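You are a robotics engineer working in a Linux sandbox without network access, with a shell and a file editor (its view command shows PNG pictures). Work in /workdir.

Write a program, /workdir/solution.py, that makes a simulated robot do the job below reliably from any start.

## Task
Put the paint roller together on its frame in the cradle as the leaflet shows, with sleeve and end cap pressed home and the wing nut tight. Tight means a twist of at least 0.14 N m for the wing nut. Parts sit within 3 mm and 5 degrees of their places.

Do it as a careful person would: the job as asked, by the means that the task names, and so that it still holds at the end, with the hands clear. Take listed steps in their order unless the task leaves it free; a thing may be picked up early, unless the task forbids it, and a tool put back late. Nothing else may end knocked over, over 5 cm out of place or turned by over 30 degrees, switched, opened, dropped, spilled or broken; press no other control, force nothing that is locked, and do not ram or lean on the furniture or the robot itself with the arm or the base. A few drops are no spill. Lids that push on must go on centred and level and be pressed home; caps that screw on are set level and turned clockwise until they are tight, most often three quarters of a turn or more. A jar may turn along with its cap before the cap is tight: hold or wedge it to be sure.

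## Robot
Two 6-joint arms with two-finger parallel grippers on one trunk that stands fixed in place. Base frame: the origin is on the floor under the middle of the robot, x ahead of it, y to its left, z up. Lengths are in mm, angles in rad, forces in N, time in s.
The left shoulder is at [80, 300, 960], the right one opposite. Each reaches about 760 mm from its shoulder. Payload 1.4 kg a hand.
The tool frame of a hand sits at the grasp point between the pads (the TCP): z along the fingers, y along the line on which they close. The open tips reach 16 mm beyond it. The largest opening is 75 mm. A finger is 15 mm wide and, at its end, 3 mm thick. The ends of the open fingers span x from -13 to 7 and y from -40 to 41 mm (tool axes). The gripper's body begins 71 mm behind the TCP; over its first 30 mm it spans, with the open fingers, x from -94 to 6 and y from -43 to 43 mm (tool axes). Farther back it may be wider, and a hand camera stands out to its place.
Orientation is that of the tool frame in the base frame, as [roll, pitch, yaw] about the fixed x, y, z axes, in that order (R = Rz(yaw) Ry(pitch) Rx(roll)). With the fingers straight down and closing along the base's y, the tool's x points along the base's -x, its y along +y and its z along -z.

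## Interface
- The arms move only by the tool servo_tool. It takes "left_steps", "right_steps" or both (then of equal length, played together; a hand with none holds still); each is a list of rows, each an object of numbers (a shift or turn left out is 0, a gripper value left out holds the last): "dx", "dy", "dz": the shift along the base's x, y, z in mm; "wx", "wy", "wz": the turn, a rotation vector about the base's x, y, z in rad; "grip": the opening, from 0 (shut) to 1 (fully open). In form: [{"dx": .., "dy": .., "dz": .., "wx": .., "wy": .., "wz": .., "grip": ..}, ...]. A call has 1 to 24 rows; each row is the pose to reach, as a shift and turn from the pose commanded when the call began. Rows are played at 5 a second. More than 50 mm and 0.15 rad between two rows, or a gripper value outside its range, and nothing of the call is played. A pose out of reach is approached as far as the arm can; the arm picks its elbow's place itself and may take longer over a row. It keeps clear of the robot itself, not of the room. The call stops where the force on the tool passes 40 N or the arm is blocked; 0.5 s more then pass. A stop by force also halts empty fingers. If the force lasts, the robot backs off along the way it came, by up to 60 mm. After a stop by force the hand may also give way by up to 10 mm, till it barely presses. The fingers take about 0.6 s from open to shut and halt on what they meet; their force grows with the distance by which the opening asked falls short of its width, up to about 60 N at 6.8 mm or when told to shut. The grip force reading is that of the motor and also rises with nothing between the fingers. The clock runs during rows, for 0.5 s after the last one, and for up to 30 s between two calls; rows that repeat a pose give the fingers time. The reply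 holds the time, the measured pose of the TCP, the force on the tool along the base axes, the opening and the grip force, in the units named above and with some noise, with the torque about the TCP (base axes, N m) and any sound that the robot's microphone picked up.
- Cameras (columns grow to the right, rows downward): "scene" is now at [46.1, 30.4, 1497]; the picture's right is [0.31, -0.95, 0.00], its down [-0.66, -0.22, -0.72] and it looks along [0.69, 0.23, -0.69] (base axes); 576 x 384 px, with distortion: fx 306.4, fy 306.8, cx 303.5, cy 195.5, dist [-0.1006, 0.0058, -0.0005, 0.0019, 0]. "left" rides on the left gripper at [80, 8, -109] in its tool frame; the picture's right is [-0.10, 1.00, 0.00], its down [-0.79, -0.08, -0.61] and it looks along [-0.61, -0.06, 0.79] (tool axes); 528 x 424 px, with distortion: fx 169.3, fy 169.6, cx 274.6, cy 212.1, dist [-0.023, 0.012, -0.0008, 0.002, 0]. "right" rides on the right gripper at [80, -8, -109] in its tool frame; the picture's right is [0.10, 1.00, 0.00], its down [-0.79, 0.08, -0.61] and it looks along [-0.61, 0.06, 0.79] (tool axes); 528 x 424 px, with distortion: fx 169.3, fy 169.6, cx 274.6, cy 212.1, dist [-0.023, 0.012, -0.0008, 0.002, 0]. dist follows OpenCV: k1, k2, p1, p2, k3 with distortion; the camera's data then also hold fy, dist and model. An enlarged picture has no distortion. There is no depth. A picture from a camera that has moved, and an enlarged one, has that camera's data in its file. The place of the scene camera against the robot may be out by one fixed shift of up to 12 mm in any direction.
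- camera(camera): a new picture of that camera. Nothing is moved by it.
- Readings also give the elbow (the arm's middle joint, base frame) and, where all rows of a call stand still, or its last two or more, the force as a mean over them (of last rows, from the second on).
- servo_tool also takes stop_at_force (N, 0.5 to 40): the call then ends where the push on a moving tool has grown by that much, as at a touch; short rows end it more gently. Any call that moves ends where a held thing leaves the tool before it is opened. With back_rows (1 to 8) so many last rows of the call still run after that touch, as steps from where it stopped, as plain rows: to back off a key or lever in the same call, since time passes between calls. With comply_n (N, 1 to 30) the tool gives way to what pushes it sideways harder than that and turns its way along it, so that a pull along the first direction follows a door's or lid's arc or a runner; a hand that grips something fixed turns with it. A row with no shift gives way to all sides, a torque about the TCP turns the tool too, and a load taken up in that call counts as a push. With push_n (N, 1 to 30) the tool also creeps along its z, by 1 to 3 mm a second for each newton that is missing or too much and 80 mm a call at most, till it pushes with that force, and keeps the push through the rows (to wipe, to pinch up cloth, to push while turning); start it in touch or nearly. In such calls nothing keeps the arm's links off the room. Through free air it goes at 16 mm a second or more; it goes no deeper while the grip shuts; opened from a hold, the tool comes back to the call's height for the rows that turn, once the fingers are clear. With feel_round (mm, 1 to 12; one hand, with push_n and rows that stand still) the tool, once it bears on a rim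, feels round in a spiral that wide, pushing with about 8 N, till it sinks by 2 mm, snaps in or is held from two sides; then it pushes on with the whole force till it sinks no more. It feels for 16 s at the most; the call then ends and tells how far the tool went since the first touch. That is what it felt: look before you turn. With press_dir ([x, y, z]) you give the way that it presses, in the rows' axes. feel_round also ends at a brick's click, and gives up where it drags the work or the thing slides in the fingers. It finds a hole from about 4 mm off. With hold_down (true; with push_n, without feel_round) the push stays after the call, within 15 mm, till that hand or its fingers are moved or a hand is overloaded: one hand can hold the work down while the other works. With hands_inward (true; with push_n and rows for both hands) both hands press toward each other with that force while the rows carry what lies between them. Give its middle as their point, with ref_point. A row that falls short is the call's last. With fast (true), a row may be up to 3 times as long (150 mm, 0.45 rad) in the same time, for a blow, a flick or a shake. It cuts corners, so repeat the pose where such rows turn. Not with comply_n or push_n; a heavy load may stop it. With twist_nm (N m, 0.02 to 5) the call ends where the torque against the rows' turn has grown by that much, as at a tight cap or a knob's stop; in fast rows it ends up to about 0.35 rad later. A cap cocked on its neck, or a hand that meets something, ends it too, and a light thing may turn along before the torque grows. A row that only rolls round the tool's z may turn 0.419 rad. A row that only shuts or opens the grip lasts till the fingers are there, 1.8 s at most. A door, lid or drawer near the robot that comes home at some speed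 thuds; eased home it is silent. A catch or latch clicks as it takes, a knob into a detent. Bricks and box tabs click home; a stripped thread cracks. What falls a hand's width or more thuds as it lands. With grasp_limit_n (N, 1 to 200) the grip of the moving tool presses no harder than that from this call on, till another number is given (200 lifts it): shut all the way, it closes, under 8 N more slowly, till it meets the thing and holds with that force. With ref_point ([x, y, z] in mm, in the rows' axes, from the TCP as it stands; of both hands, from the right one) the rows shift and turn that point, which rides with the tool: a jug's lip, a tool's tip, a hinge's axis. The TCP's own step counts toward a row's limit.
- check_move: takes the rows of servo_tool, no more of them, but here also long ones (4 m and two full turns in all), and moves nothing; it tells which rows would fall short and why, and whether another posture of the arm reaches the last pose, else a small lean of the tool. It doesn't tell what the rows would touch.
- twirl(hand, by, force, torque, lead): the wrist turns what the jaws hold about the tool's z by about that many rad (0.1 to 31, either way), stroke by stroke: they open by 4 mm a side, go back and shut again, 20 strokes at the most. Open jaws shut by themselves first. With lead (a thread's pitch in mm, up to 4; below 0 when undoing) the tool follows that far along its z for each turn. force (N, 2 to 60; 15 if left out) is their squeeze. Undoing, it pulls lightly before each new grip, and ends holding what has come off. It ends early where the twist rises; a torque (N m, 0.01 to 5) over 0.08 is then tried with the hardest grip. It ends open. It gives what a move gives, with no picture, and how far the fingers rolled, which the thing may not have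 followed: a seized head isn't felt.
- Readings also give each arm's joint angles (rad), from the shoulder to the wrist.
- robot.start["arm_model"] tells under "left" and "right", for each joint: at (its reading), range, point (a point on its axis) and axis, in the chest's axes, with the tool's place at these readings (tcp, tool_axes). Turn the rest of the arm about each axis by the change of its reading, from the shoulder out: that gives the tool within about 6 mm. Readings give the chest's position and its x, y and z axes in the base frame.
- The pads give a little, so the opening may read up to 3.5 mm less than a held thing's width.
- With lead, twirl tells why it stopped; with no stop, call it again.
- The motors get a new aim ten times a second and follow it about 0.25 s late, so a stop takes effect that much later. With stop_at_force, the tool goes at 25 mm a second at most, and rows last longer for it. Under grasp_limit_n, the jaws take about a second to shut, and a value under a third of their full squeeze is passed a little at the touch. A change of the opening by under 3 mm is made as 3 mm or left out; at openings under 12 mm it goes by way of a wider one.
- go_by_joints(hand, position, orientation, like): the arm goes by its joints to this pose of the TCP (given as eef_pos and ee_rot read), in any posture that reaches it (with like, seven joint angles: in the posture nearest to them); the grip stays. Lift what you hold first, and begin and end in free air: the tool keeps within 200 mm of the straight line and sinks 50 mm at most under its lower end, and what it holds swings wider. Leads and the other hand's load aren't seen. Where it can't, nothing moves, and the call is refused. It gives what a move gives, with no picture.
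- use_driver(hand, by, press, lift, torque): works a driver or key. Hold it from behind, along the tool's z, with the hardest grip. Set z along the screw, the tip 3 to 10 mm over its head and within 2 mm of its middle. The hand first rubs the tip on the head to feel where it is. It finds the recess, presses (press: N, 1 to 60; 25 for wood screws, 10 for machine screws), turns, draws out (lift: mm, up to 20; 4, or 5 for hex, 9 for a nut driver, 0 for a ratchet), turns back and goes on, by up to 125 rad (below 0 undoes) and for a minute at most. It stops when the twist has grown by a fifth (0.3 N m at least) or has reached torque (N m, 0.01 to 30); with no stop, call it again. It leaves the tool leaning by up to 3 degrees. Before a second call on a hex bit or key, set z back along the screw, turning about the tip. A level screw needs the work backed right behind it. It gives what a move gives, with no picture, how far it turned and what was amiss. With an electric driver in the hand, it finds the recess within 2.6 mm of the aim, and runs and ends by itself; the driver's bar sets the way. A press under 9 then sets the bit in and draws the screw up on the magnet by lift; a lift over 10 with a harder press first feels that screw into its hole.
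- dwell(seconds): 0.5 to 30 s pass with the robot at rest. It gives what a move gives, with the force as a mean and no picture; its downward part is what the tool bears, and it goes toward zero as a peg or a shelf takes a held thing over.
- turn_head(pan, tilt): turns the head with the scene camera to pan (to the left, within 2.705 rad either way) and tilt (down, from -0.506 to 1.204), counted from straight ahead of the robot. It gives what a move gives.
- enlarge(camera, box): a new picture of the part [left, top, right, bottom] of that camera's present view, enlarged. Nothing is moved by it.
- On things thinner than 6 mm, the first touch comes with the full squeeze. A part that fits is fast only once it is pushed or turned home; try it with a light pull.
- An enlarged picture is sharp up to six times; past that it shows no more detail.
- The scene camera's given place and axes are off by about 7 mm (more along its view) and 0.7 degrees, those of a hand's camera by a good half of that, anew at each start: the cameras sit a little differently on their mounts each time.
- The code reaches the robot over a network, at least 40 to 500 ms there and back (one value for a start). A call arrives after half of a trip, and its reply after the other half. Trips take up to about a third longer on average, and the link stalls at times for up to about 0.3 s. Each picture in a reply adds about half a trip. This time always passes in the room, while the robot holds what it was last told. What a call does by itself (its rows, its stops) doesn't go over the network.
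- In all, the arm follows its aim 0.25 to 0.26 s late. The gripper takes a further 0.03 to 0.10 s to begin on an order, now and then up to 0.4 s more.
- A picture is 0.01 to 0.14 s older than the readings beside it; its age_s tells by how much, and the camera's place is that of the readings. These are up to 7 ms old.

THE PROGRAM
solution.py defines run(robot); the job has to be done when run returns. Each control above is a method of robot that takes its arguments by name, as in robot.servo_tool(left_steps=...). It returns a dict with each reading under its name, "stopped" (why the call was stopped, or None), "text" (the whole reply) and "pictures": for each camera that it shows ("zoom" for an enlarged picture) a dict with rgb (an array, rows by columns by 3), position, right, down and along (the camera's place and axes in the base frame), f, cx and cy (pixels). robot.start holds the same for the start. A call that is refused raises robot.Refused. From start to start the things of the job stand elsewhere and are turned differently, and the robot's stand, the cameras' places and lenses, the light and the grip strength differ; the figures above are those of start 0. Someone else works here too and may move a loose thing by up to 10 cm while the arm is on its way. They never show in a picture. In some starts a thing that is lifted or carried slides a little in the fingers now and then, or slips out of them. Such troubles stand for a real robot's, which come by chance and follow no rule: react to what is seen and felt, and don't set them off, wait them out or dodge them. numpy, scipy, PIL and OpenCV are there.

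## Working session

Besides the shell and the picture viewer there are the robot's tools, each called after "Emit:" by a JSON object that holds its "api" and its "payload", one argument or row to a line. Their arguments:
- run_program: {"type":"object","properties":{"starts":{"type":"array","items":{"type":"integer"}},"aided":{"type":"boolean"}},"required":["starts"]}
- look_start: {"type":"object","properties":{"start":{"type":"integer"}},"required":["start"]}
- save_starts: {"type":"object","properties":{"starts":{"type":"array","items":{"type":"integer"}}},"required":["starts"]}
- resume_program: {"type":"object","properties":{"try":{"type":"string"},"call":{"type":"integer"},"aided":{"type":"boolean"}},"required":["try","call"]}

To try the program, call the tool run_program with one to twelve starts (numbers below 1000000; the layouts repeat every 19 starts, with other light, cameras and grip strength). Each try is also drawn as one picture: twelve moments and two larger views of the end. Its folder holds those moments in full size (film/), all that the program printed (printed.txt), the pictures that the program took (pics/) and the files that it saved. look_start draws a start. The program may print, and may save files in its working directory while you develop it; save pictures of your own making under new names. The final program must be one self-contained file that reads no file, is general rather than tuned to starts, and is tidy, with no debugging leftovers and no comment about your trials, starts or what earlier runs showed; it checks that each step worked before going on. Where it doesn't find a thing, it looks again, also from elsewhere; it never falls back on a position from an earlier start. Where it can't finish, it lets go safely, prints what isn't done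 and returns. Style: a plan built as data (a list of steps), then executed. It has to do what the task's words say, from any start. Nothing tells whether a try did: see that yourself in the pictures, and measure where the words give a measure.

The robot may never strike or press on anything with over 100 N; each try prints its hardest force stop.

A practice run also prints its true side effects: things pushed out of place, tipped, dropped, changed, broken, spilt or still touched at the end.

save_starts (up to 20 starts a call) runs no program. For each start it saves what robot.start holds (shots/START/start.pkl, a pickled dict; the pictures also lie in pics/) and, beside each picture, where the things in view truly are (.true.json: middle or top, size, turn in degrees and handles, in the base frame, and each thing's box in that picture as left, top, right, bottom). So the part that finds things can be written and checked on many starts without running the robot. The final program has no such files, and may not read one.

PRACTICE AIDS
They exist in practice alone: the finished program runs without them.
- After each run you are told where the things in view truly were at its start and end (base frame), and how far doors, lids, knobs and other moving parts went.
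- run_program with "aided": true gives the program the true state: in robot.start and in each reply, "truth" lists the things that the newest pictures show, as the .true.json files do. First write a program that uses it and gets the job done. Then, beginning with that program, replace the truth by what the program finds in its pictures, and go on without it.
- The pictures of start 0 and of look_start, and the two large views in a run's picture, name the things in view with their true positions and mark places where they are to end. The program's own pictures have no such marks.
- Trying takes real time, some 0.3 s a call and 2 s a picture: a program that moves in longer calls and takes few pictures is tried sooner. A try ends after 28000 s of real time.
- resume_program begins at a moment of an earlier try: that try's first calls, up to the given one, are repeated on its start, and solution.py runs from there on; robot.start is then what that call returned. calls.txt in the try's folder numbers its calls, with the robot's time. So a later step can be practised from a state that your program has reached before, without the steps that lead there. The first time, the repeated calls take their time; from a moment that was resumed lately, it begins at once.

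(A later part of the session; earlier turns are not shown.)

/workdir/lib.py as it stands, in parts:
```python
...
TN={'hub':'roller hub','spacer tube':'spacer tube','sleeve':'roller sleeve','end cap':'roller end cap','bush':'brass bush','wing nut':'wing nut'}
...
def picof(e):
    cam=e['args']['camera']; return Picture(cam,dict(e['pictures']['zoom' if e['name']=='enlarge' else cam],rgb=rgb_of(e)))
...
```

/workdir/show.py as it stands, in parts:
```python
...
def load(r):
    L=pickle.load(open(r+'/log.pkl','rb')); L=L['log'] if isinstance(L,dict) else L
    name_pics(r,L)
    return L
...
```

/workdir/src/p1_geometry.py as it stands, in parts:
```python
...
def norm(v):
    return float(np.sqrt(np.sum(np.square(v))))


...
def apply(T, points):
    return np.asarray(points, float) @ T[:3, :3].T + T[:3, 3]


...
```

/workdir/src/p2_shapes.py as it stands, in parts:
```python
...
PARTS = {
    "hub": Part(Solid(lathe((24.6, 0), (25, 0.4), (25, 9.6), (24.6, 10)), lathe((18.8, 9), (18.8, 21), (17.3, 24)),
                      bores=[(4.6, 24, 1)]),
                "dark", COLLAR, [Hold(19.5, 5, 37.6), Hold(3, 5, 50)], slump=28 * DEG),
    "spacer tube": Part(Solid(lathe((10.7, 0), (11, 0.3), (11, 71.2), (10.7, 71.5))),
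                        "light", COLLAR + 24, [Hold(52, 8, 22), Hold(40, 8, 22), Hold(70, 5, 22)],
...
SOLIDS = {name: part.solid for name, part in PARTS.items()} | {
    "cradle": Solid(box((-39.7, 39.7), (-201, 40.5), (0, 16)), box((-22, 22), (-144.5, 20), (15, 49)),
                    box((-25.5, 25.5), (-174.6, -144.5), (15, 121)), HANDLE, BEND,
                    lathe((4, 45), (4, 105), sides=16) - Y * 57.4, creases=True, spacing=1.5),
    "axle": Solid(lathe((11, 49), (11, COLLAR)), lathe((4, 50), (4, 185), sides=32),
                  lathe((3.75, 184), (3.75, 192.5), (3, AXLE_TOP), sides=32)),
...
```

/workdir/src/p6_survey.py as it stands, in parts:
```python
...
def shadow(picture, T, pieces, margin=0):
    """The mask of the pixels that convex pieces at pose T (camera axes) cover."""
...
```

View /workdir/v/m1.png

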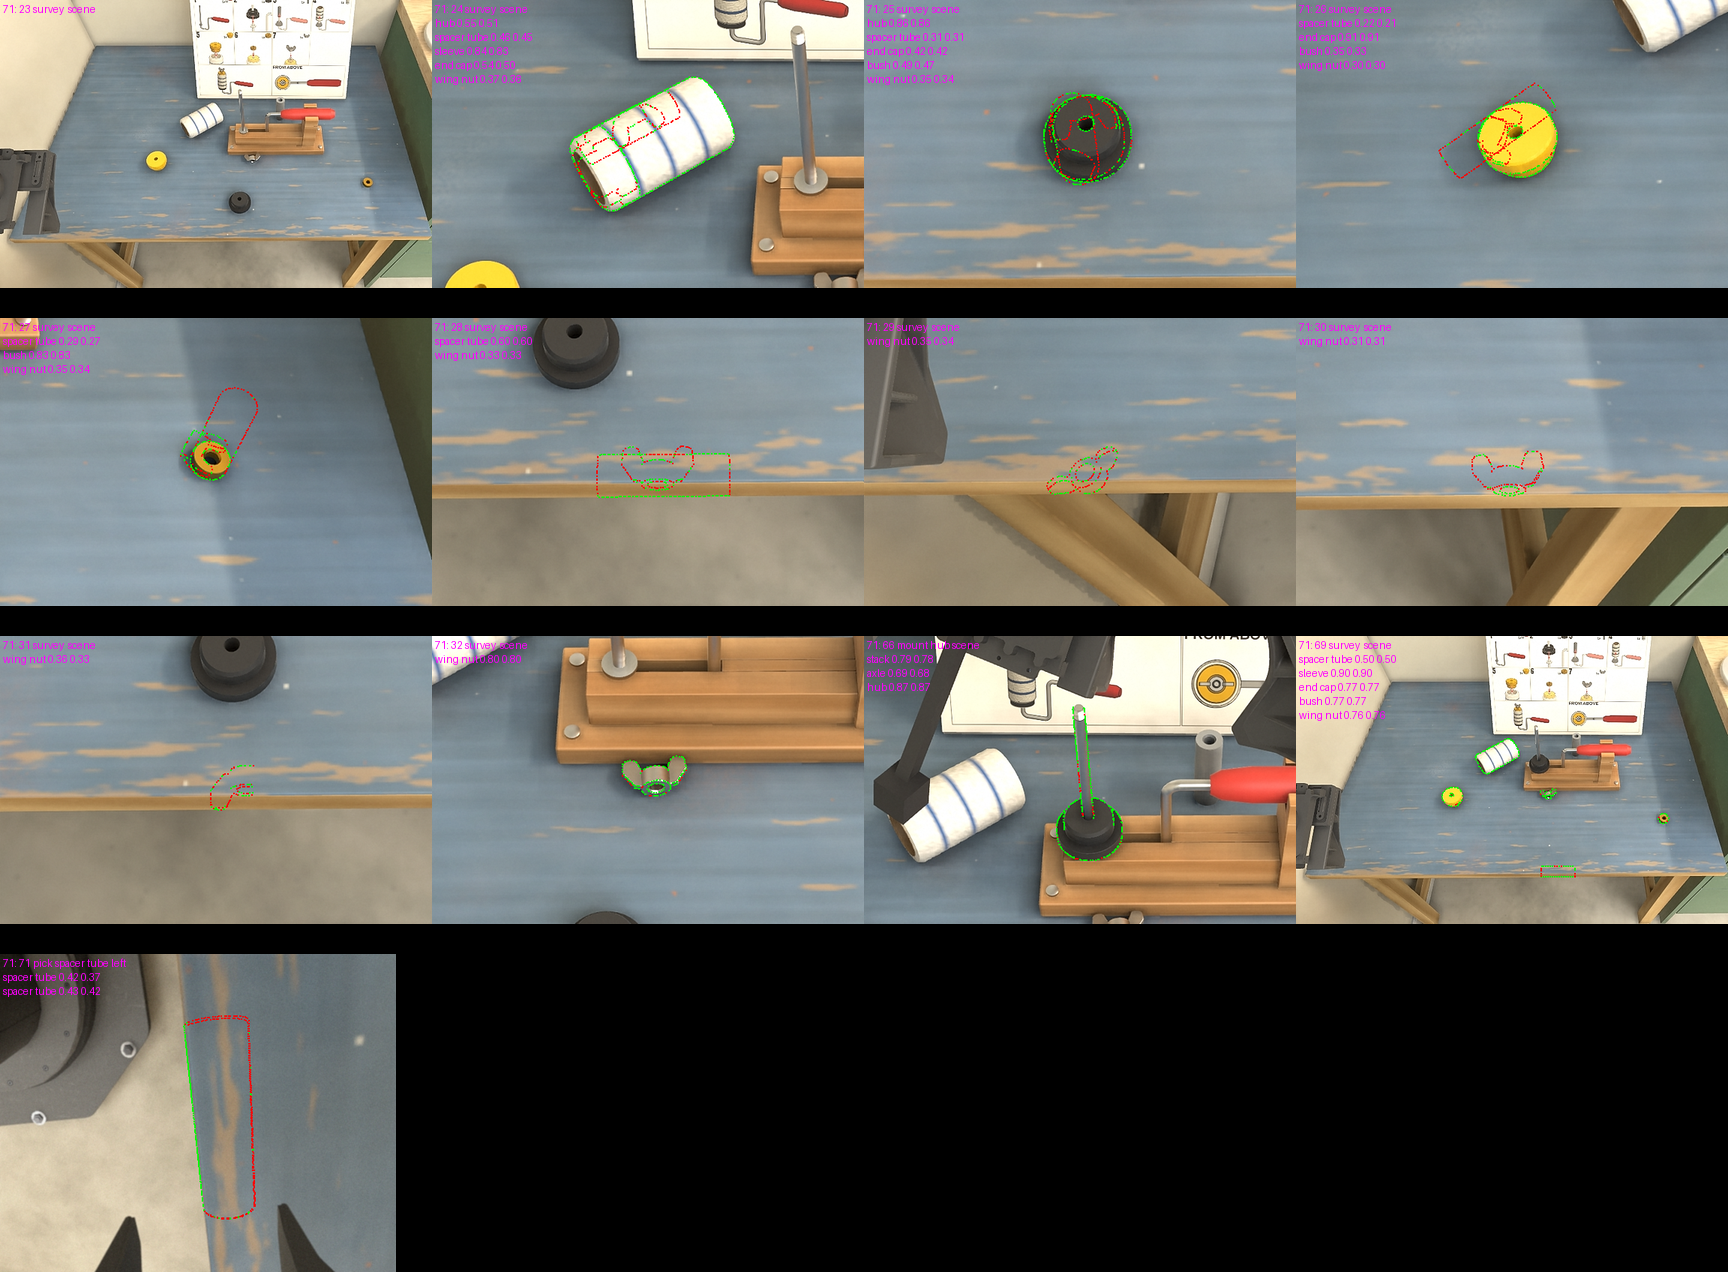

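```bash
cd /workdir; cat t41.py; cat t45.py; python3 t45.py 049_start68 222 245 'roller end cap' | tail -20; python3 show.py runs/049_start68 '225-232,341-355' v/m1.png 4 0.75
```

```text
from lib import *
import glob,collections
good=collections.defaultdict(list); bad=collections.defaultdict(list)
for r in sorted(glob.glob('runs/04[46]_*')):
    try: L=load(r)
    except FileNotFoundError: continue
    tr={}
    for e in L:
        for t in e.get('truth',[]) or []: tr[t['name']]=t
        if e['pictures'] and e['tag'].split()[:1] in (['survey'],['search']):
            for f in e['fits']:
                n=f['name']
                if n in PARTS and TN[n] in tr:
                    P=picof(e); c=apply(P.reported@f['T'],Z*PARTS[n].height/2); d=norm(c-tr[TN[n]]['centre'])
                    (good if d<32 else bad)[n].append((round(f['merit'],2),r[5:8]+'_'+r[-2:],e['n']))
    del L
for n in PARTS:
    print(n,'true',len(good[n]),np.percentile([g[0] for g in good[n]],[1,5,25,50]),sorted(good[n])[:4]); print('    false',len(bad[n]),sorted(bad[n])[::-1][:8])
from lib import *
r,a,b=sys.argv[1],int(sys.argv[2]),int(sys.argv[3])
for e in load('runs/'+r):
    if a<=e['n']<=b:
        T={t['name']:t for t in e.get('truth',[]) or []}
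        h='left' if 'left_steps' in e['args'] else 'right' if 'right_steps' in e['args'] else None
        print(e['n'],e['name'][:6],h and (np.array(e[h+'_eef_pos']),np.array(e[h+'_force']),e[h+'_width']),[(T[n]['centre'],T[n].get('tilt')) for n in sys.argv[4:] if n in T])
226 enlarg None [([438.0, -171.0, 822.0], 89)]
227 servo_ (array([ 456.1, -166.1,  785.8]), array([-0.2, -0.9,  1. ]), 45.0) [([441.0, -172.0, 776.0], 88)]
228 servo_ (array([ 454.8, -166.2,  779.1]), array([ 1.4, -0.1, -0.9]), 45.0) [([440.0, -172.0, 767.0], 89)]
229 servo_ (array([ 454. , -166.7,  776. ]), array([ 1.4, -0.6, -0.4]), 45.0) [([439.0, -173.0, 764.0], 89)]
230 servo_ (array([ 452.6, -166.8,  771.1]), array([-0.5, -1.2,  5. ]), 45.0) [([438.0, -173.0, 762.0], 89)]
231 servo_ (array([ 451.7, -166.7,  770.7]), array([0.8, 1.1, 0.7]), 60.0) [([433.0, -174.0, 761.0], 74)]
232 servo_ (array([ 449.2, -168.1,  829.7]), array([ 0.8, -1. , -1.7]), 60.0) [([432.0, -174.0, 761.0], 74)]
233 servo_ (array([ 228.4, -318.9, 1010.1]), array([0.7, 0.5, 2.1]), 60.0) [([432.0, -174.0, 761.0], 74)]
234 enlarg None [([432.0, -174.0, 761.0], 74)]
235 enlarg None [([432.0, -174.0, 761.0], 74)]
236 enlarg None [([432.0, -174.0, 761.0], 74)]
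237 enlarg None [([432.0, -174.0, 761.0], 74)]
238 enlarg None [([432.0, -174.0, 761.0], 74)]
239 enlarg None [([432.0, -174.0, 761.0], 74)]
240 enlarg None [([432.0, -174.0, 761.0], 74)]
241 enlarg None [([432.0, -174.0, 761.0], 74)]
242 enlarg None [([432.0, -174.0, 761.0], 74)]
243 servo_ (array([443.9, 276.4, 892.7]), array([-3.2,  1.4,  0.7]), 75.0) [([432.0, -174.0, 761.0], 74)]
244 servo_ (array([446.9, 275.8, 892.5]), array([-3.3,  2.4, -0.2]), 75.0) [([432.0, -174.0, 761.0], 74)]
245 enlarg None [([432.0, -174.0, 761.0], 74)]
```

View /workdir/v/m1.png

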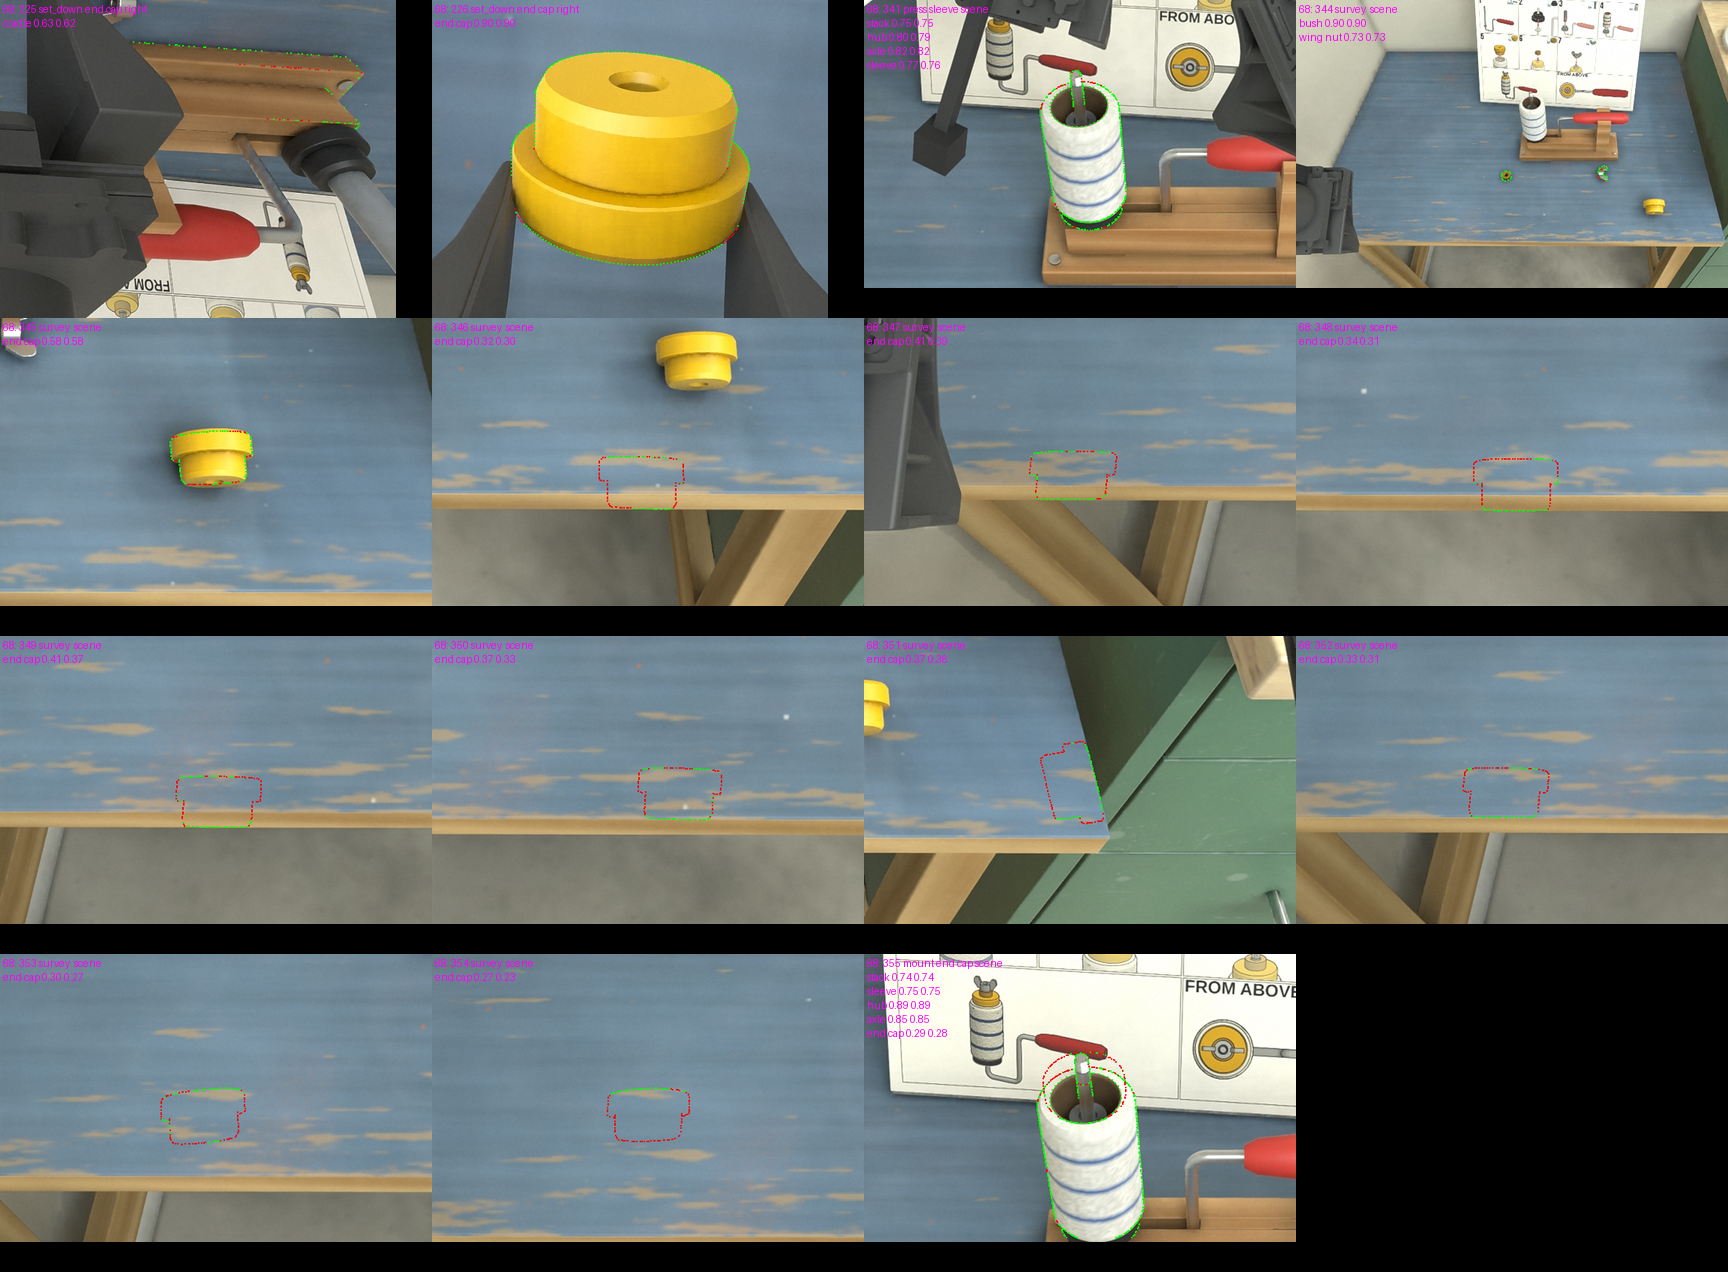

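```bash
cd /workdir; grep -h -A1 "> move_aside (end cap)" runs/04[789]_*/notes.txt | grep choose | cut -c1-120; echo; grep -H "> set_down" runs/04[789]_*/notes.txt | grep -v start62 | grep -v "740.\])" | cut -c1-150; python3 t45.py 049_start62 68 112 'roller hub' | awk '{print}' | cut -c1-200 | uniq -f2 | tail -40
```

```text
[229 t348]     choose = (l/24/0,T[427. 116. 828.],T[461. 263. 740.])
[192 t312]     choose = (r/24/44,T[ 445. -162.  828.],T[442. 230. 740.])
[308 t514]     choose = (l/24/12,T[428.  10. 828.],T[460. 158. 740.])
[219 t338]     choose = (l/24/12,T[493. 248. 828.],T[495.  65. 740.])
[179 t295]     choose = (l/24/0,T[454. 267. 828.],T[392.  28. 740.])
[245 t441]     choose = (r/24/40,T[441. 174. 827.],T[ 419. -212.  740.])
[440 t775]     choose = (r/24/52,T[448. 178. 826.],T[ 419. -212.  740.])
[191 t300]     choose = (l/24/8,T[454. 155. 827.],T[458. 303. 740.])
[188 t301]     choose = (l/24/0,T[439. 270. 828.],T[438.  -4. 740.])
[190 t316]     choose = (r/24/88,T[467. 278. 826.],T[ 453. -169.  763.])
[224 t371]     choose = (l/24/0,T[432. 274. 828.],T[343. -27. 740.])
[326 t527]     choose = (r/24/52,T[475.  28. 826.],T[468. 189. 740.])
[205 t351]     choose = (r/24/44,T[457. 169. 826.],T[390. -12. 740.])
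[205 t329]     choose = (l/24/0,T[453. 109. 828.],T[454. 257. 740.])
[193 t322]     choose = (l/24/88,T[ 467. -151.  828.],T[453. 275. 763.])
[184 t356]     choose = (r/24/36,T[387.  96. 826.],T[421. 214. 740.])
[269 t482]     choose = (r/24/32,T[420.   2. 828.],T[451. 151. 740.])
[181 t302]     choose = (l/24/76,T[408.  28. 826.],T[457. 283. 763.])
[243 t438]     choose = (l/24/72,T[459. 220. 826.],T[441. 111. 763.])
[201 t308]     choose = (r/24/52,T[416. 130. 826.],T[420. 277. 740.])
[221 t420]     choose = (r/24/0,T[ 390. -128.  828.],T[393.  22. 740.])
[209 t337]     choose = (l/24/8,T[454. 181. 828.],T[392.  -1. 740.])
[247 t450]     choose = (r/24/84,T[451. 267. 826.],T[ 383. -154.  763.])
[200 t306]     choose = (r/24/88,T[490. 258. 828.],T[497. -56. 763.])
[299 t452]     choose = (l/24/4,T[497. 257. 828.],T[490.  75. 740.])
[238 t421]     choose = (l/24/0,T[435. 276. 828.],T[347. -24. 740.])
[197 t381]     choose = (l/24/0,T[440. 100. 828.],T[442. 248. 740.])
[335 t619]     choose = (r/24/44,T[444.  99. 827.],T[442. 248. 740.])
[211 t403]     choose = (r/24/88,T[469. 271. 828.],T[367.  29. 763.])
[195 t338]     choose = (l/24/52,T[ 433. -143.  828.],T[459. 274. 740.])
[203 t320]     choose = (l/24/0,T[461. 228. 826.],T[463. 380. 740.])
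[196 t359]     choose = (r/24/52,T[472. 186. 826.],T[ 414. -236.  740.])
[217 t382]     choose = (l/24/0,T[448. 275. 828.],T[448.   2. 740.])
[201 t328]     choose = (r/24/88,T[445. 275. 827.],T[ 431. -176.  763.])
[227 t398]     choose = (r/24/88,T[455. 128. 826.],T[ 417. -323.  763.])
[197 t358]     choose = (r/24/88,T[471. 178. 827.],T[370.   0. 763.])
[206 t334]     choose = (r/24/88,T[491. 254. 828.],T[496. -58. 763.])

runs/047_start20/notes.txt:[155 t254] > set_down (sleeve,T[431. 113. 840.])
runs/047_start22/notes.txt:[131 t221] > set_down (sleeve,T[ 442. -160.  840.])
runs/047_start22/notes.txt:[432 t650] > set_down (wing nut,T[448. -19. 749.])
runs/047_start24/notes.txt:[593 t922] > set_down (wing nut,T[421.   3. 749.])
runs/047_start38/notes.txt:[142 t230] > set_down (sleeve,T[495. 245. 840.])
runs/047_start38/notes.txt:[483 t676] > set_down (wing nut,T[490.  -4. 749.])
runs/047_start46/notes.txt:[294 t529] > set_down (sleeve,T[399. 178. 768.])
runs/047_start46/notes.txt:[476 t844] > set_down (sleeve,T[399. 178. 768.])
runs/047_start47/notes.txt:[405 t567] > set_down (wing nut,T[453.  -6. 749.])
runs/047_start48/notes.txt:[389 t560] > set_down (wing nut,T[429.  -9. 749.])
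runs/047_start49/notes.txt:[208 t346] > set_down (end cap,T[ 453. -169.  763.])
runs/047_start49/notes.txt:[234 t394] > set_down (sleeve,T[386.  71. 768.])
runs/047_start50/notes.txt:[470 t693] > set_down (wing nut,T[332.   3. 749.])
runs/047_start53/notes.txt:[226 t378] > set_down (end cap,T[ 425. -321.  763.])
runs/047_start53/notes.txt:[372 t604] > set_down (sleeve,T[388.  39. 768.])
runs/047_start53/notes.txt:[595 t939] > set_down (wing nut,T[444.   0. 749.])
runs/047_start54/notes.txt:[150 t271] > set_down (sleeve,T[450. 168. 840.])
runs/047_start54/notes.txt:[247 t419] > set_down (sleeve,T[400. 168. 768.])
runs/047_start54/notes.txt:[471 t728] > set_down (wing nut,T[396. -21. 749.])
runs/048_start39/notes.txt:[148 t247] > set_down (sleeve,T[454. 107. 840.])
runs/048_start41/notes.txt:[141 t241] > set_down (sleeve,T[ 436. -145.  840.])
runs/048_start41/notes.txt:[212 t348] > set_down (end cap,T[453. 275. 763.])
runs/048_start41/notes.txt:[417 t622] > set_down (wing nut,T[427.  -1. 749.])
runs/048_start42/notes.txt:[225 t437] > set_down (sleeve,T[401. 364. 768.])
runs/048_start43/notes.txt:[505 t840] > set_down (wing nut,T[411.   1. 749.])
runs/048_start44/notes.txt:[125 t220] > set_down (sleeve,T[404.  24. 840.])
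runs/048_start44/notes.txt:[193 t319] > set_down (end cap,T[457. 283. 763.])
runs/048_start44/notes.txt:[220 t371] > set_down (sleeve,T[354.  -6. 768.])
runs/048_start44/notes.txt:[432 t671] > set_down (wing nut,T[395. -11. 749.])
runs/048_start45/notes.txt:[186 t349] > set_down (sleeve,T[464. 219. 840.])
runs/048_start45/notes.txt:[254 t466] > set_down (end cap,T[441. 111. 763.])
runs/048_start45/notes.txt:[283 t526] > set_down (sleeve,T[ 489. -214.  768.])
runs/048_start45/notes.txt:[494 t880] > set_down (wing nut,T[429.   0. 749.])
runs/048_start51/notes.txt:[138 t225] > set_down (sleeve,T[420. 127. 840.])
runs/048_start51/notes.txt:[246 t380] > set_down (sleeve,T[370. 127. 768.])
runs/048_start52/notes.txt:[456 t790] > set_down (wing nut,T[382.  -8. 749.])
runs/048_start55/notes.txt:[431 t627] > set_down (wing nut,T[443. 174. 749.])
runs/048_start56/notes.txt:[180 t344] > set_down (sleeve,T[456. 266. 840.])
runs/048_start56/notes.txt:[261 t474] > set_down (end cap,T[ 383. -154.  763.])
runs/048_start56/notes.txt:[290 t528] > set_down (sleeve,T[406. 266. 768.])
runs/048_start56/notes.txt:[563 t939] > set_down (wing nut,T[446. 176. 749.])
runs/048_start57/notes.txt:[126 t206] > set_down (sleeve,T[490. 255. 840.])
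runs/048_start57/notes.txt:[212 t329] > set_down (end cap,T[497. -56. 763.])
runs/048_start57/notes.txt:[512 t722] > set_down (wing nut,T[481. -20. 749.])
runs/048_start69/notes.txt:[448 t752] > set_down (wing nut,T[336.   6. 749.])
runs/049_start58/notes.txt:[138 t280] > set_down (sleeve,T[442.  98. 840.])
runs/049_start59/notes.txt:[229 t434] > set_down (end cap,T[367.  29. 763.])
runs/049_start60/notes.txt:[132 t241] > set_down (sleeve,T[ 429. -146.  840.])
runs/049_start60/notes.txt:[432 t666] > set_down (wing nut,T[420.  -1. 749.])
runs/049_start64/notes.txt:[245 t393] > set_down (sleeve,T[413. 230. 768.])
runs/049_start65/notes.txt:[236 t432] > set_down (sleeve,T[424. 184. 768.])
runs/049_start67/notes.txt:[445 t733] > set_down (wing nut,T[438.  -3. 749.])
runs/049_start68/notes.txt:[146 t248] > set_down (sleeve,T[444. 274. 840.])
runs/049_start68/notes.txt:[222 t361] > set_down (end cap,T[ 431. -176.  763.])
runs/049_start68/notes.txt:[253 t416] > set_down (sleeve,T[394.  64. 768.])
runs/049_start72/notes.txt:[243 t429] > set_down (end cap,T[ 417. -323.  763.])
runs/049_start72/notes.txt:[282 t500] > set_down (sleeve,T[410. 127. 768.])
runs/049_start73/notes.txt:[142 t273] > set_down (sleeve,T[473. 180. 840.])
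runs/049_start73/notes.txt:[209 t380] > set_down (end cap,T[370.   0. 763.])
runs/049_start73/notes.txt:[238 t436] > set_down (sleeve,T[423. 180. 768.])
runs/049_start73/notes.txt:[474 t788] > set_down (wing nut,T[388.  -9. 749.])
runs/049_start76/notes.txt:[152 t253] > set_down (sleeve,T[490. 253. 840.])
runs/049_start76/notes.txt:[228 t370] > set_down (end cap,T[496. -58. 763.])
runs/049_start76/notes.txt:[482 t735] > set_down (wing nut,T[ 485. -116.  749.])
68 enlarg None [([428.0, 2.0, 807.0], 1)]
69 servo_ (array([ 544.7,  -70.1, 1034.1]), array([1.1, 0.2, 0.6]), 0.0) [([539.0, -50.0, 761.0], 119)]
70 go_by_ None [([539.0, -50.0, 761.0], 119)]
71 servo_ (array([ 544.5,  -69.8, 1034. ]), array([0.4, 0.4, 0.3]), 0.0) [([539.0, -50.0, 761.0], 119)]
72 servo_ (array([ 544.5,  -69.6, 1034. ]), array([-0.2,  0.3,  0.5]), 16.0) [([539.0, -50.0, 761.0], 119)]
73 servo_ (array([ 230.1, -321.1, 1009.8]), array([0.7, 0.1, 0.7]), 16.0) [([539.0, -50.0, 761.0], 119)]
74 enlarg None [([539.0, -50.0, 761.0], 119)]
86 servo_ (array([ 557.4, -156.5,  963.8]), array([-3.2, -1.5, -0.5]), 74.9) [([539.0, -50.0, 761.0], 119)]
87 camera None [([539.0, -50.0, 761.0], 119)]
89 servo_ (array([ 230.2, -320. , 1011.1]), array([1.8, 1.1, 2. ]), 74.9) [([539.0, -50.0, 761.0], 119)]
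90 servo_ (array([527.2, -48.1, 866.8]), array([-3.9, -2.9, -0.8]), 72.2) [([539.0, -50.0, 761.0], 119)]
91 enlarg None [([539.0, -50.0, 761.0], 119)]
92 servo_ (array([529.3, -46.9, 793.2]), array([ 0.2, -0.6,  2. ]), 72.2) [([539.0, -50.0, 761.0], 119)]
93 enlarg None [([539.0, -50.0, 761.0], 119)]
94 servo_ (array([528.3, -48. , 786.3]), array([-1.1, -0.6,  0. ]), 72.2) [([539.0, -50.0, 761.0], 119)]
95 servo_ (array([528.7, -47. , 785.2]), array([-1.6, -0.9,  0. ]), 72.2) [([539.0, -50.0, 761.0], 119)]
96 servo_ (array([526.8, -47.7, 778.1]), array([ 0.4, -0.4, -0.3]), 72.2) [([539.0, -50.0, 761.0], 119)]
97 enlarg None [([539.0, -50.0, 761.0], 119)]
98 servo_ (array([526.7, -47.4, 777.9]), array([-1.9, -1.2,  0.4]), 48.0) [([539.0, -49.0, 761.0], 120)]
99 servo_ (array([524. , -49.6, 834. ]), array([-0.4, -1.3, -1.4]), 48.0) [([535.0, -51.0, 815.0], 121)]
100 enlarg None [([535.0, -51.0, 815.0], 121)]
101 servo_ (array([418.4,  -1.9, 833.7]), array([ 2.2,  1.5, -1.5]), 48.0) [([436.0, 2.0, 820.0], 91)]
102 enlarg None [([437.0, 2.0, 820.0], 91)]
103 enlarg None [([436.0, 1.0, 820.0], 91)]
104 servo_ (array([418.1,  -1.5, 790.7]), array([0. , 0. , 2.1]), 48.0) [([437.0, 2.0, 778.0], 90)]
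105 servo_ (array([417.4,  -3.1, 784.9]), array([-0.7,  0.2, -0.9]), 48.0) [([435.0, 1.0, 772.0], 91)]
106 servo_ (array([417.5,  -2.1, 782.9]), array([-0.3, -0.4, -1.1]), 48.0) [([436.0, 2.0, 770.0], 90)]
107 servo_ (array([417.1,  -1.9, 776.6]), array([-1.6, -1.1,  4.2]), 48.0) [([436.0, 2.0, 765.0], 90)]
108 servo_ (array([415.9,  -2.6, 773.8]), array([ 0.1,  0.9, -0.3]), 64.0) [([476.0, 22.0, 752.0], 180)]
109 servo_ (array([416.1,  -4.2, 831.6]), array([-0.1,  0.1, -2.2]), 64.0) [([476.0, 22.0, 752.0], 180)]
110 servo_ (array([ 229.5, -320.8, 1010.1]), array([-0.2,  0.6, -1.3]), 64.0) [([476.0, 22.0, 752.0], 180)]
111 enlarg None [([476.0, 22.0, 752.0], 180)]
```

```bash
cd /workdir; cat > t47.py <<'E'
from lib import *
import glob,collections
from multiprocessing import Pool
def one(r):
    out=[]
    try: L=load(r)
    except FileNotFoundError: return out
    tr={}
    for e in L:
        for t in e.get('truth',[]) or []: tr[t['name']]=t
        if e['pictures'] and e['tag'].split()[:1] in (['survey'],['search']):
            P=None
            for f in e['fits']:
                n=f['name']
                if n in PARTS and TN[n] in tr and f['merit']>0.4:
                    P=P or picof(e)
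                    if P.camera=='scene' and P.f[0]<700: continue
                    c=apply(P.reported@f['T'],Z*PARTS[n].height/2); d=norm(c-tr[TN[n]]['centre'])
                    m=shadow(P,f['T'],SOLIDS[n].pieces); ring=shadow(P,f['T'],SOLIDS[n].pieces,12)&~shadow(P,f['T'],SOLIDS[n].pieces,3)
                    if m.sum()<10: continue
                    i=np.median(P.smooth[m],axis=0); o=np.median(P.smooth[ring],axis=0)
                    other=min([norm(c-t['centre']) for k,t in tr.items() if k in TN.values() and k!=TN[n]])
                    out.append((n,d<32,other<50,round(f['merit'],2),round(float(np.log((i[2]+8)/(i[0]+8))),2),round(float(np.log((o[2]+8)/(o[0]+8))),2),r[5:8]+'_'+r[-2:],e['n'],P.camera))
    return out
if __name__=='__main__':
    R=sum(Pool(6).map(one,sorted(glob.glob('runs/04[789]_*'))),[])
    pickle.dump(R,open('t47.pkl','wb'))
    for n in PARTS:
        g=[x for x in R if x[0]==n and x[1]]; b=[x for x in R if x[0]==n and not x[1] and not x[2]]; o=[x for x in R if x[0]==n and not x[1] and x[2]]
        print(n,'true',len(g),'merit',np.percentile([x[3] for x in g],[0,1,5,25,50]),'blue',np.percentile([x[4] for x in g],[50,90,99,100]))
        print('   lowest',[x[3:] for x in sorted(g,key=lambda x:x[3])[:4]]); print('   bluest',[x[3:] for x in sorted(g,key=lambda x:-x[4])[:4]])
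        print('   false',len(b),[x[3:] for x in sorted(b,key=lambda x:-x[3])[:8]]); print('   on others',[x[3:] for x in sorted(o,key=lambda x:-x[3])[:3]])
E
nproc; time python3 t47.py
```

```text
2
hub true 66 merit [0.63 0.65 0.82 0.86 0.87] blue [-0.07  0.03  0.11  0.12]
   lowest [(np.float64(0.63), -0.01, -0.08, '049_62', 75, 'scene'), (np.float64(0.66), -0.02, 0.19, '049_62', 88, 'right'), (np.float64(0.82), -0.14, 0.16, '049_62', 401, 'scene'), (np.float64(0.82), -0.11, 0.22, '049_62', 690, 'scene')]
   bluest [(np.float64(0.86), 0.12, 0.32, '049_58', 24, 'scene'), (np.float64(0.9), 0.1, 0.3, '047_22', 24, 'scene'), (np.float64(0.87), 0.07, 0.28, '049_72', 24, 'scene'), (np.float64(0.88), 0.06, 0.25, '049_68', 26, 'scene')]
   false 2 [(np.float64(0.51), -0.1, 0.05, '049_71', 24, 'scene'), (np.float64(0.42), -0.01, 0.1, '048_55', 23, 'scene')]
   on others [(np.float64(0.66), -0.03, 0.14, '048_44', 22, 'scene'), (np.float64(0.6), -0.1, -0.07, '049_62', 24, 'scene'), (np.float64(0.56), -0.13, 0.09, '048_45', 22, 'scene')]
spacer tube true 39 merit [0.72 0.74 0.77 0.81 0.85] blue [0.03 0.1  0.14 0.14]
   lowest [(np.float64(0.72), -0.0, 0.15, '048_52', 100, 'scene'), (np.float64(0.77), -0.21, 0.04, '048_52', 26, 'scene'), (np.float64(0.77), 0.1, 0.25, '049_72', 26, 'scene'), (np.float64(0.78), 0.1, 0.24, '047_50', 27, 'scene')]
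   bluest [(np.float64(0.88), 0.14, 0.34, '049_58', 25, 'scene'), (np.float64(0.86), 0.13, 0.29, '047_22', 23, 'scene'), (np.float64(0.89), 0.13, 0.29, '047_22', 25, 'scene'), (np.float64(0.78), 0.1, 0.24, '047_50', 27, 'scene')]
   false 11 [(np.float64(0.6), -0.13, -0.06, '049_71', 28, 'scene'), (np.float64(0.56), -0.2, -0.02, '047_38', 24, 'scene'), (np.float64(0.51), -0.08, 0.01, '048_55', 28, 'scene'), (np.float64(0.5), -0.06, 0.05, '048_44', 22, 'scene'), (np.float64(0.48), -0.18, 0.08, '048_52', 22, 'scene'), (np.float64(0.48), -0.07, 0.39, '049_68', 24, 'scene'), (np.float64(0.47), -0.13, 0.33, '047_48', 22, 'scene'), (np.float64(0.47), -0.15, 0.18, '049_67', 23, 'scene')]
   on others [(np.float64(0.58), 0.04, 0.35, '049_58', 22, 'scene'), (np.float64(0.54), -0.17, 0.11, '049_59', 24, 'scene'), (np.float64(0.53), -0.05, 0.21, '047_20', 28, 'scene')]
sleeve true 106 merit [0.68 0.7  0.73 0.8  0.85] blue [-0.07  0.    0.07  0.07]
   lowest [(np.float64(0.68), -0.02, 0.22, '048_55', 165, 'scene'), (np.float64(0.7), -0.13, 0.12, '048_52', 175, 'scene'), (np.float64(0.72), -0.03, 0.2, '047_47', 144, 'scene'), (np.float64(0.72), -0.1, 0.11, '048_39', 160, 'scene')]
   bluest [(np.float64(0.83), 0.07, 0.29, '049_58', 150, 'scene'), (np.float64(0.81), 0.07, 0.3, '049_58', 296, 'scene'), (np.float64(0.74), 0.06, 0.18, '049_58', 251, 'scene'), (np.float64(0.73), 0.04, 0.32, '047_22', 146, 'scene')]
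   false 0 []
   on others []
end cap true 118 merit [0.4  0.41 0.42 0.54 0.87] blue [-1.37 -0.84 -0.64 -0.62]
   lowest [(np.float64(0.4), -1.11, 0.2, '049_72', 831, 'right'), (np.float64(0.41), -1.51, 0.25, '049_68', 572, 'left'), (np.float64(0.41), -1.4, 0.23, '049_68', 738, 'right'), (np.float64(0.41), -1.52, 0.26, '049_68', 830, 'left')]
   bluest [(np.float64(0.45), -0.62, 0.03, '049_72', 457, 'right'), (np.float64(0.44), -0.63, 0.01, '049_72', 551, 'right'), (np.float64(0.83), -0.66, 0.16, '048_55', 24, 'scene'), (np.float64(0.88), -0.74, 0.15, '048_51', 24, 'scene')]
   false 49 [(np.float64(0.6), -0.12, -0.04, '049_72', 645, 'right'), (np.float64(0.5), -0.09, 0.04, '049_71', 24, 'scene'), (np.float64(0.48), -0.16, -0.11, '049_72', 847, 'right'), (np.float64(0.47), -0.0, 0.1, '048_55', 23, 'scene'), (np.float64(0.47), 0.04, 0.12, '049_72', 306, 'scene'), (np.float64(0.47), 0.05, 0.13, '049_72', 320, 'scene'), (np.float64(0.47), -0.16, -0.1, '049_72', 753, 'right'), (np.float64(0.47), 0.05, 0.13, '049_72', 1067, 'scene')]
   on others [(np.float64(0.65), -0.11, -0.08, '048_56', 22, 'scene'), (np.float64(0.6), -0.02, -0.05, '048_44', 22, 'scene'), (np.float64(0.53), -0.14, 0.02, '048_52', 22, 'scene')]
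bush true 40 merit [0.8  0.8  0.82 0.86 0.88] blue [-1.29 -1.2  -1.12 -1.08]
   lowest [(np.float64(0.8), -1.3, 0.18, '048_52', 25, 'scene'), (np.float64(0.81), -1.21, 0.27, '047_50', 59, 'scene'), (np.float64(0.82), -1.21, 0.27, '047_50', 406, 'scene'), (np.float64(0.83), -1.32, 0.18, '048_69', 59, 'scene')]
   bluest [(np.float64(0.9), -1.08, 0.16, '047_50', 28, 'scene'), (np.float64(0.89), -1.18, 0.03, '048_69', 27, 'scene'), (np.float64(0.85), -1.19, 0.21, '048_55', 26, 'scene'), (np.float64(0.88), -1.2, 0.24, '048_57', 26, 'scene')]
   false 10 [(np.float64(0.62), -0.01, 0.23, '048_57', 25, 'scene'), (np.float64(0.59), -0.13, 0.11, '047_38', 27, 'scene'), (np.float64(0.59), 0.01, 0.26, '048_44', 25, 'scene'), (np.float64(0.59), -0.15, 0.09, '049_76', 25, 'scene'), (np.float64(0.46), -0.02, 0.23, '047_20', 31, 'scene'), (np.float64(0.45), -0.08, 0.17, '048_45', 25, 'scene'), (np.float64(0.45), -0.08, 0.16, '049_64', 25, 'scene'), (np.float64(0.45), 0.05, 0.06, '049_68', 27, 'scene')]
   on others [(np.float64(0.59), -0.01, 0.13, '048_41', 25, 'scene'), (np.float64(0.59), -0.03, 0.14, '049_60', 25, 'scene'), (np.float64(0.57), 0.06, 0.2, '047_22', 25, 'scene')]
wing nut true 62 merit [0.59 0.6  0.62 0.66 0.71] blue [-0.15 -0.08  0.1   0.15]
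   lowest [(np.float64(0.59), -0.18, 0.16, '048_45', 508, 'scene'), (np.float64(0.6), -0.23, 0.11, '047_46', 29, 'scene'), (np.float64(0.61), -0.2, 0.13, '048_45', 479, 'scene'), (np.float64(0.62), -0.04, 0.3, '047_22', 443, 'scene')]
   bluest [(np.float64(0.64), 0.15, 0.25, '049_73', 507, 'scene'), (np.float64(0.62), 0.06, 0.27, '049_73', 483, 'scene'), (np.float64(0.68), -0.04, 0.3, '047_22', 27, 'scene'), (np.float64(0.62), -0.04, 0.3, '047_22', 443, 'scene')]
   false 2 [(np.float64(0.43), -0.07, -0.06, '049_68', 24, 'scene'), (np.float64(0.42), -0.09, -0.07, '049_73', 24, 'scene')]
   on others [(np.float64(0.46), -0.14, 0.12, '049_64', 24, 'scene'), (np.float64(0.44), -0.13, 0.18, '047_48', 24, 'scene'), (np.float64(0.43), -0.13, 0.14, '048_45', 24, 'scene')]
real	0m11.258s
user	0m16.825s
sys	0m1.169s
```

```bash
cd /workdir; cp -r src old/src_1300; cat ed.py; cat t13.py; grep -n "slump" -r src
```

```text
def sub(f,a,b,n=1):
    import glob
    f=glob.glob(f'/workdir/src/{f}*.py')[0] if not f.endswith('.py') else f
    s=open(f).read(); assert s.count(a)>=1,(f,a); open(f,'w').write(s.replace(a,b) if n==0 else s.replace(a,b,n))
def fn(f,name,new):
    """replace top-level def/class `name` by text"""
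    import glob,re
    f=glob.glob(f'/workdir/src/{f}*.py')[0]; s=open(f).read()
    m=re.search(r'^(?:@.*\n)*(?:def|class) '+name+r'\b.*?(?=\n\n\n|\Z)',s,re.S|re.M) if False else re.search(r'^(?:def|class) '+name+r'\b.*?(?=\n\n\n|\n\Z)',s,re.S|re.M); assert m,name
    open(f,'w').write(s[:m.start()]+new.strip('\n')+s[m.end():] if new else s[:m.start()]+s[m.end()+3:])
exec(open('lib.py').read())
LEAF={0:(86,81),1:(73,56),3:(110,13),4:(107,-71),5:(141,23),6:(114,31),7:(146,-95),8:(120,25),10:(155,22),12:(143,-34),13:(154,56),14:(154,-59)}
def true_world(st):
    w=World(Still(start_of(st))); tr=truth_of(st); c=np.array(tr['roller frame']['centre'])+[0,100,0]; c[2]=740
    w.put('cradle',None,pose(c),np.zeros(6)); w.put('axle','cradle',np.eye(4),np.zeros(6)); w.table=c[:2]+[[-247,-410],[375,492]]
    w.put('leaflet',None,pose(c+[*LEAF.get(st,(140,0)),0]),np.zeros(6))
    for n,p in PARTS.items():
        t=tr[TN[n]]; T=p.rests()[1 if t['tilt']>45 else 0][0]; T=turn(Z*(t['yaw']-90)*DEG)@T; mid=apply(T,Z*p.height/2)
        w.put(n,None,pose(np.r_[(t['centre']-mid)[:2],740])@T,np.zeros(6))
    for h,y in (('left',1),('right',-1)): w.arms[h].q=w.arms[h].solve(pose((230,y*320,1010),lean(0,20*DEG)))
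    return w
def sh(n,g): return f"{n[:4]} {g.hand[0]}{PARTS[n].holds.index(g.hold)} b{g.tilt/DEG:.0f}"
if __name__=='__main__':
  for st in eval(sys.argv[1]):
    w=true_world(st); print(st,w.place('axle')[:2,3],end=': ')
    for n,p in PARTS.items():
        t0=time.time()
        try:
            tk=reaches(w,n); g,_,S=choose(w,n); m=mounting(w,n,g)
            print(f"{sh(n,g)} m{tk[g][0]:.2f}",f"+{m[0]:.2f} drop{m[2]-p.seat:.0f}" if S is None else f'STAGE {angle(S[:3,2],Z)/DEG:.0f}',f'{time.time()-t0:.0f}s',end=' | ',flush=True)
        except Trouble as e: print(n,'FAIL',end=' | ')
        w.put(n,'axle',pose(Z*p.seat),np.zeros(6))
    print()
src/p2_shapes.py:58:    slump: float = 0            # how far its top may sink from level when it lies on its side
src/p2_shapes.py:70:            rests += [(FLIP, rests[0][1]), (LIE @ turn(Y * self.slump), 2 * np.pi)]
src/p2_shapes.py:86:                "dark", COLLAR, [Hold(19.5, 5, 37.6), Hold(3, 5, 50)], slump=28 * DEG),
src/p2_shapes.py:97:              "yellow", COLLAR + 96, [Hold(24, 5, 46), Hold(4, 5, 37.5)], snug=14, slump=-21 * DEG),
src/p2_shapes.py:104:              likeness=0.48, snug=7.5, slump=35 * DEG, winged=True),
```

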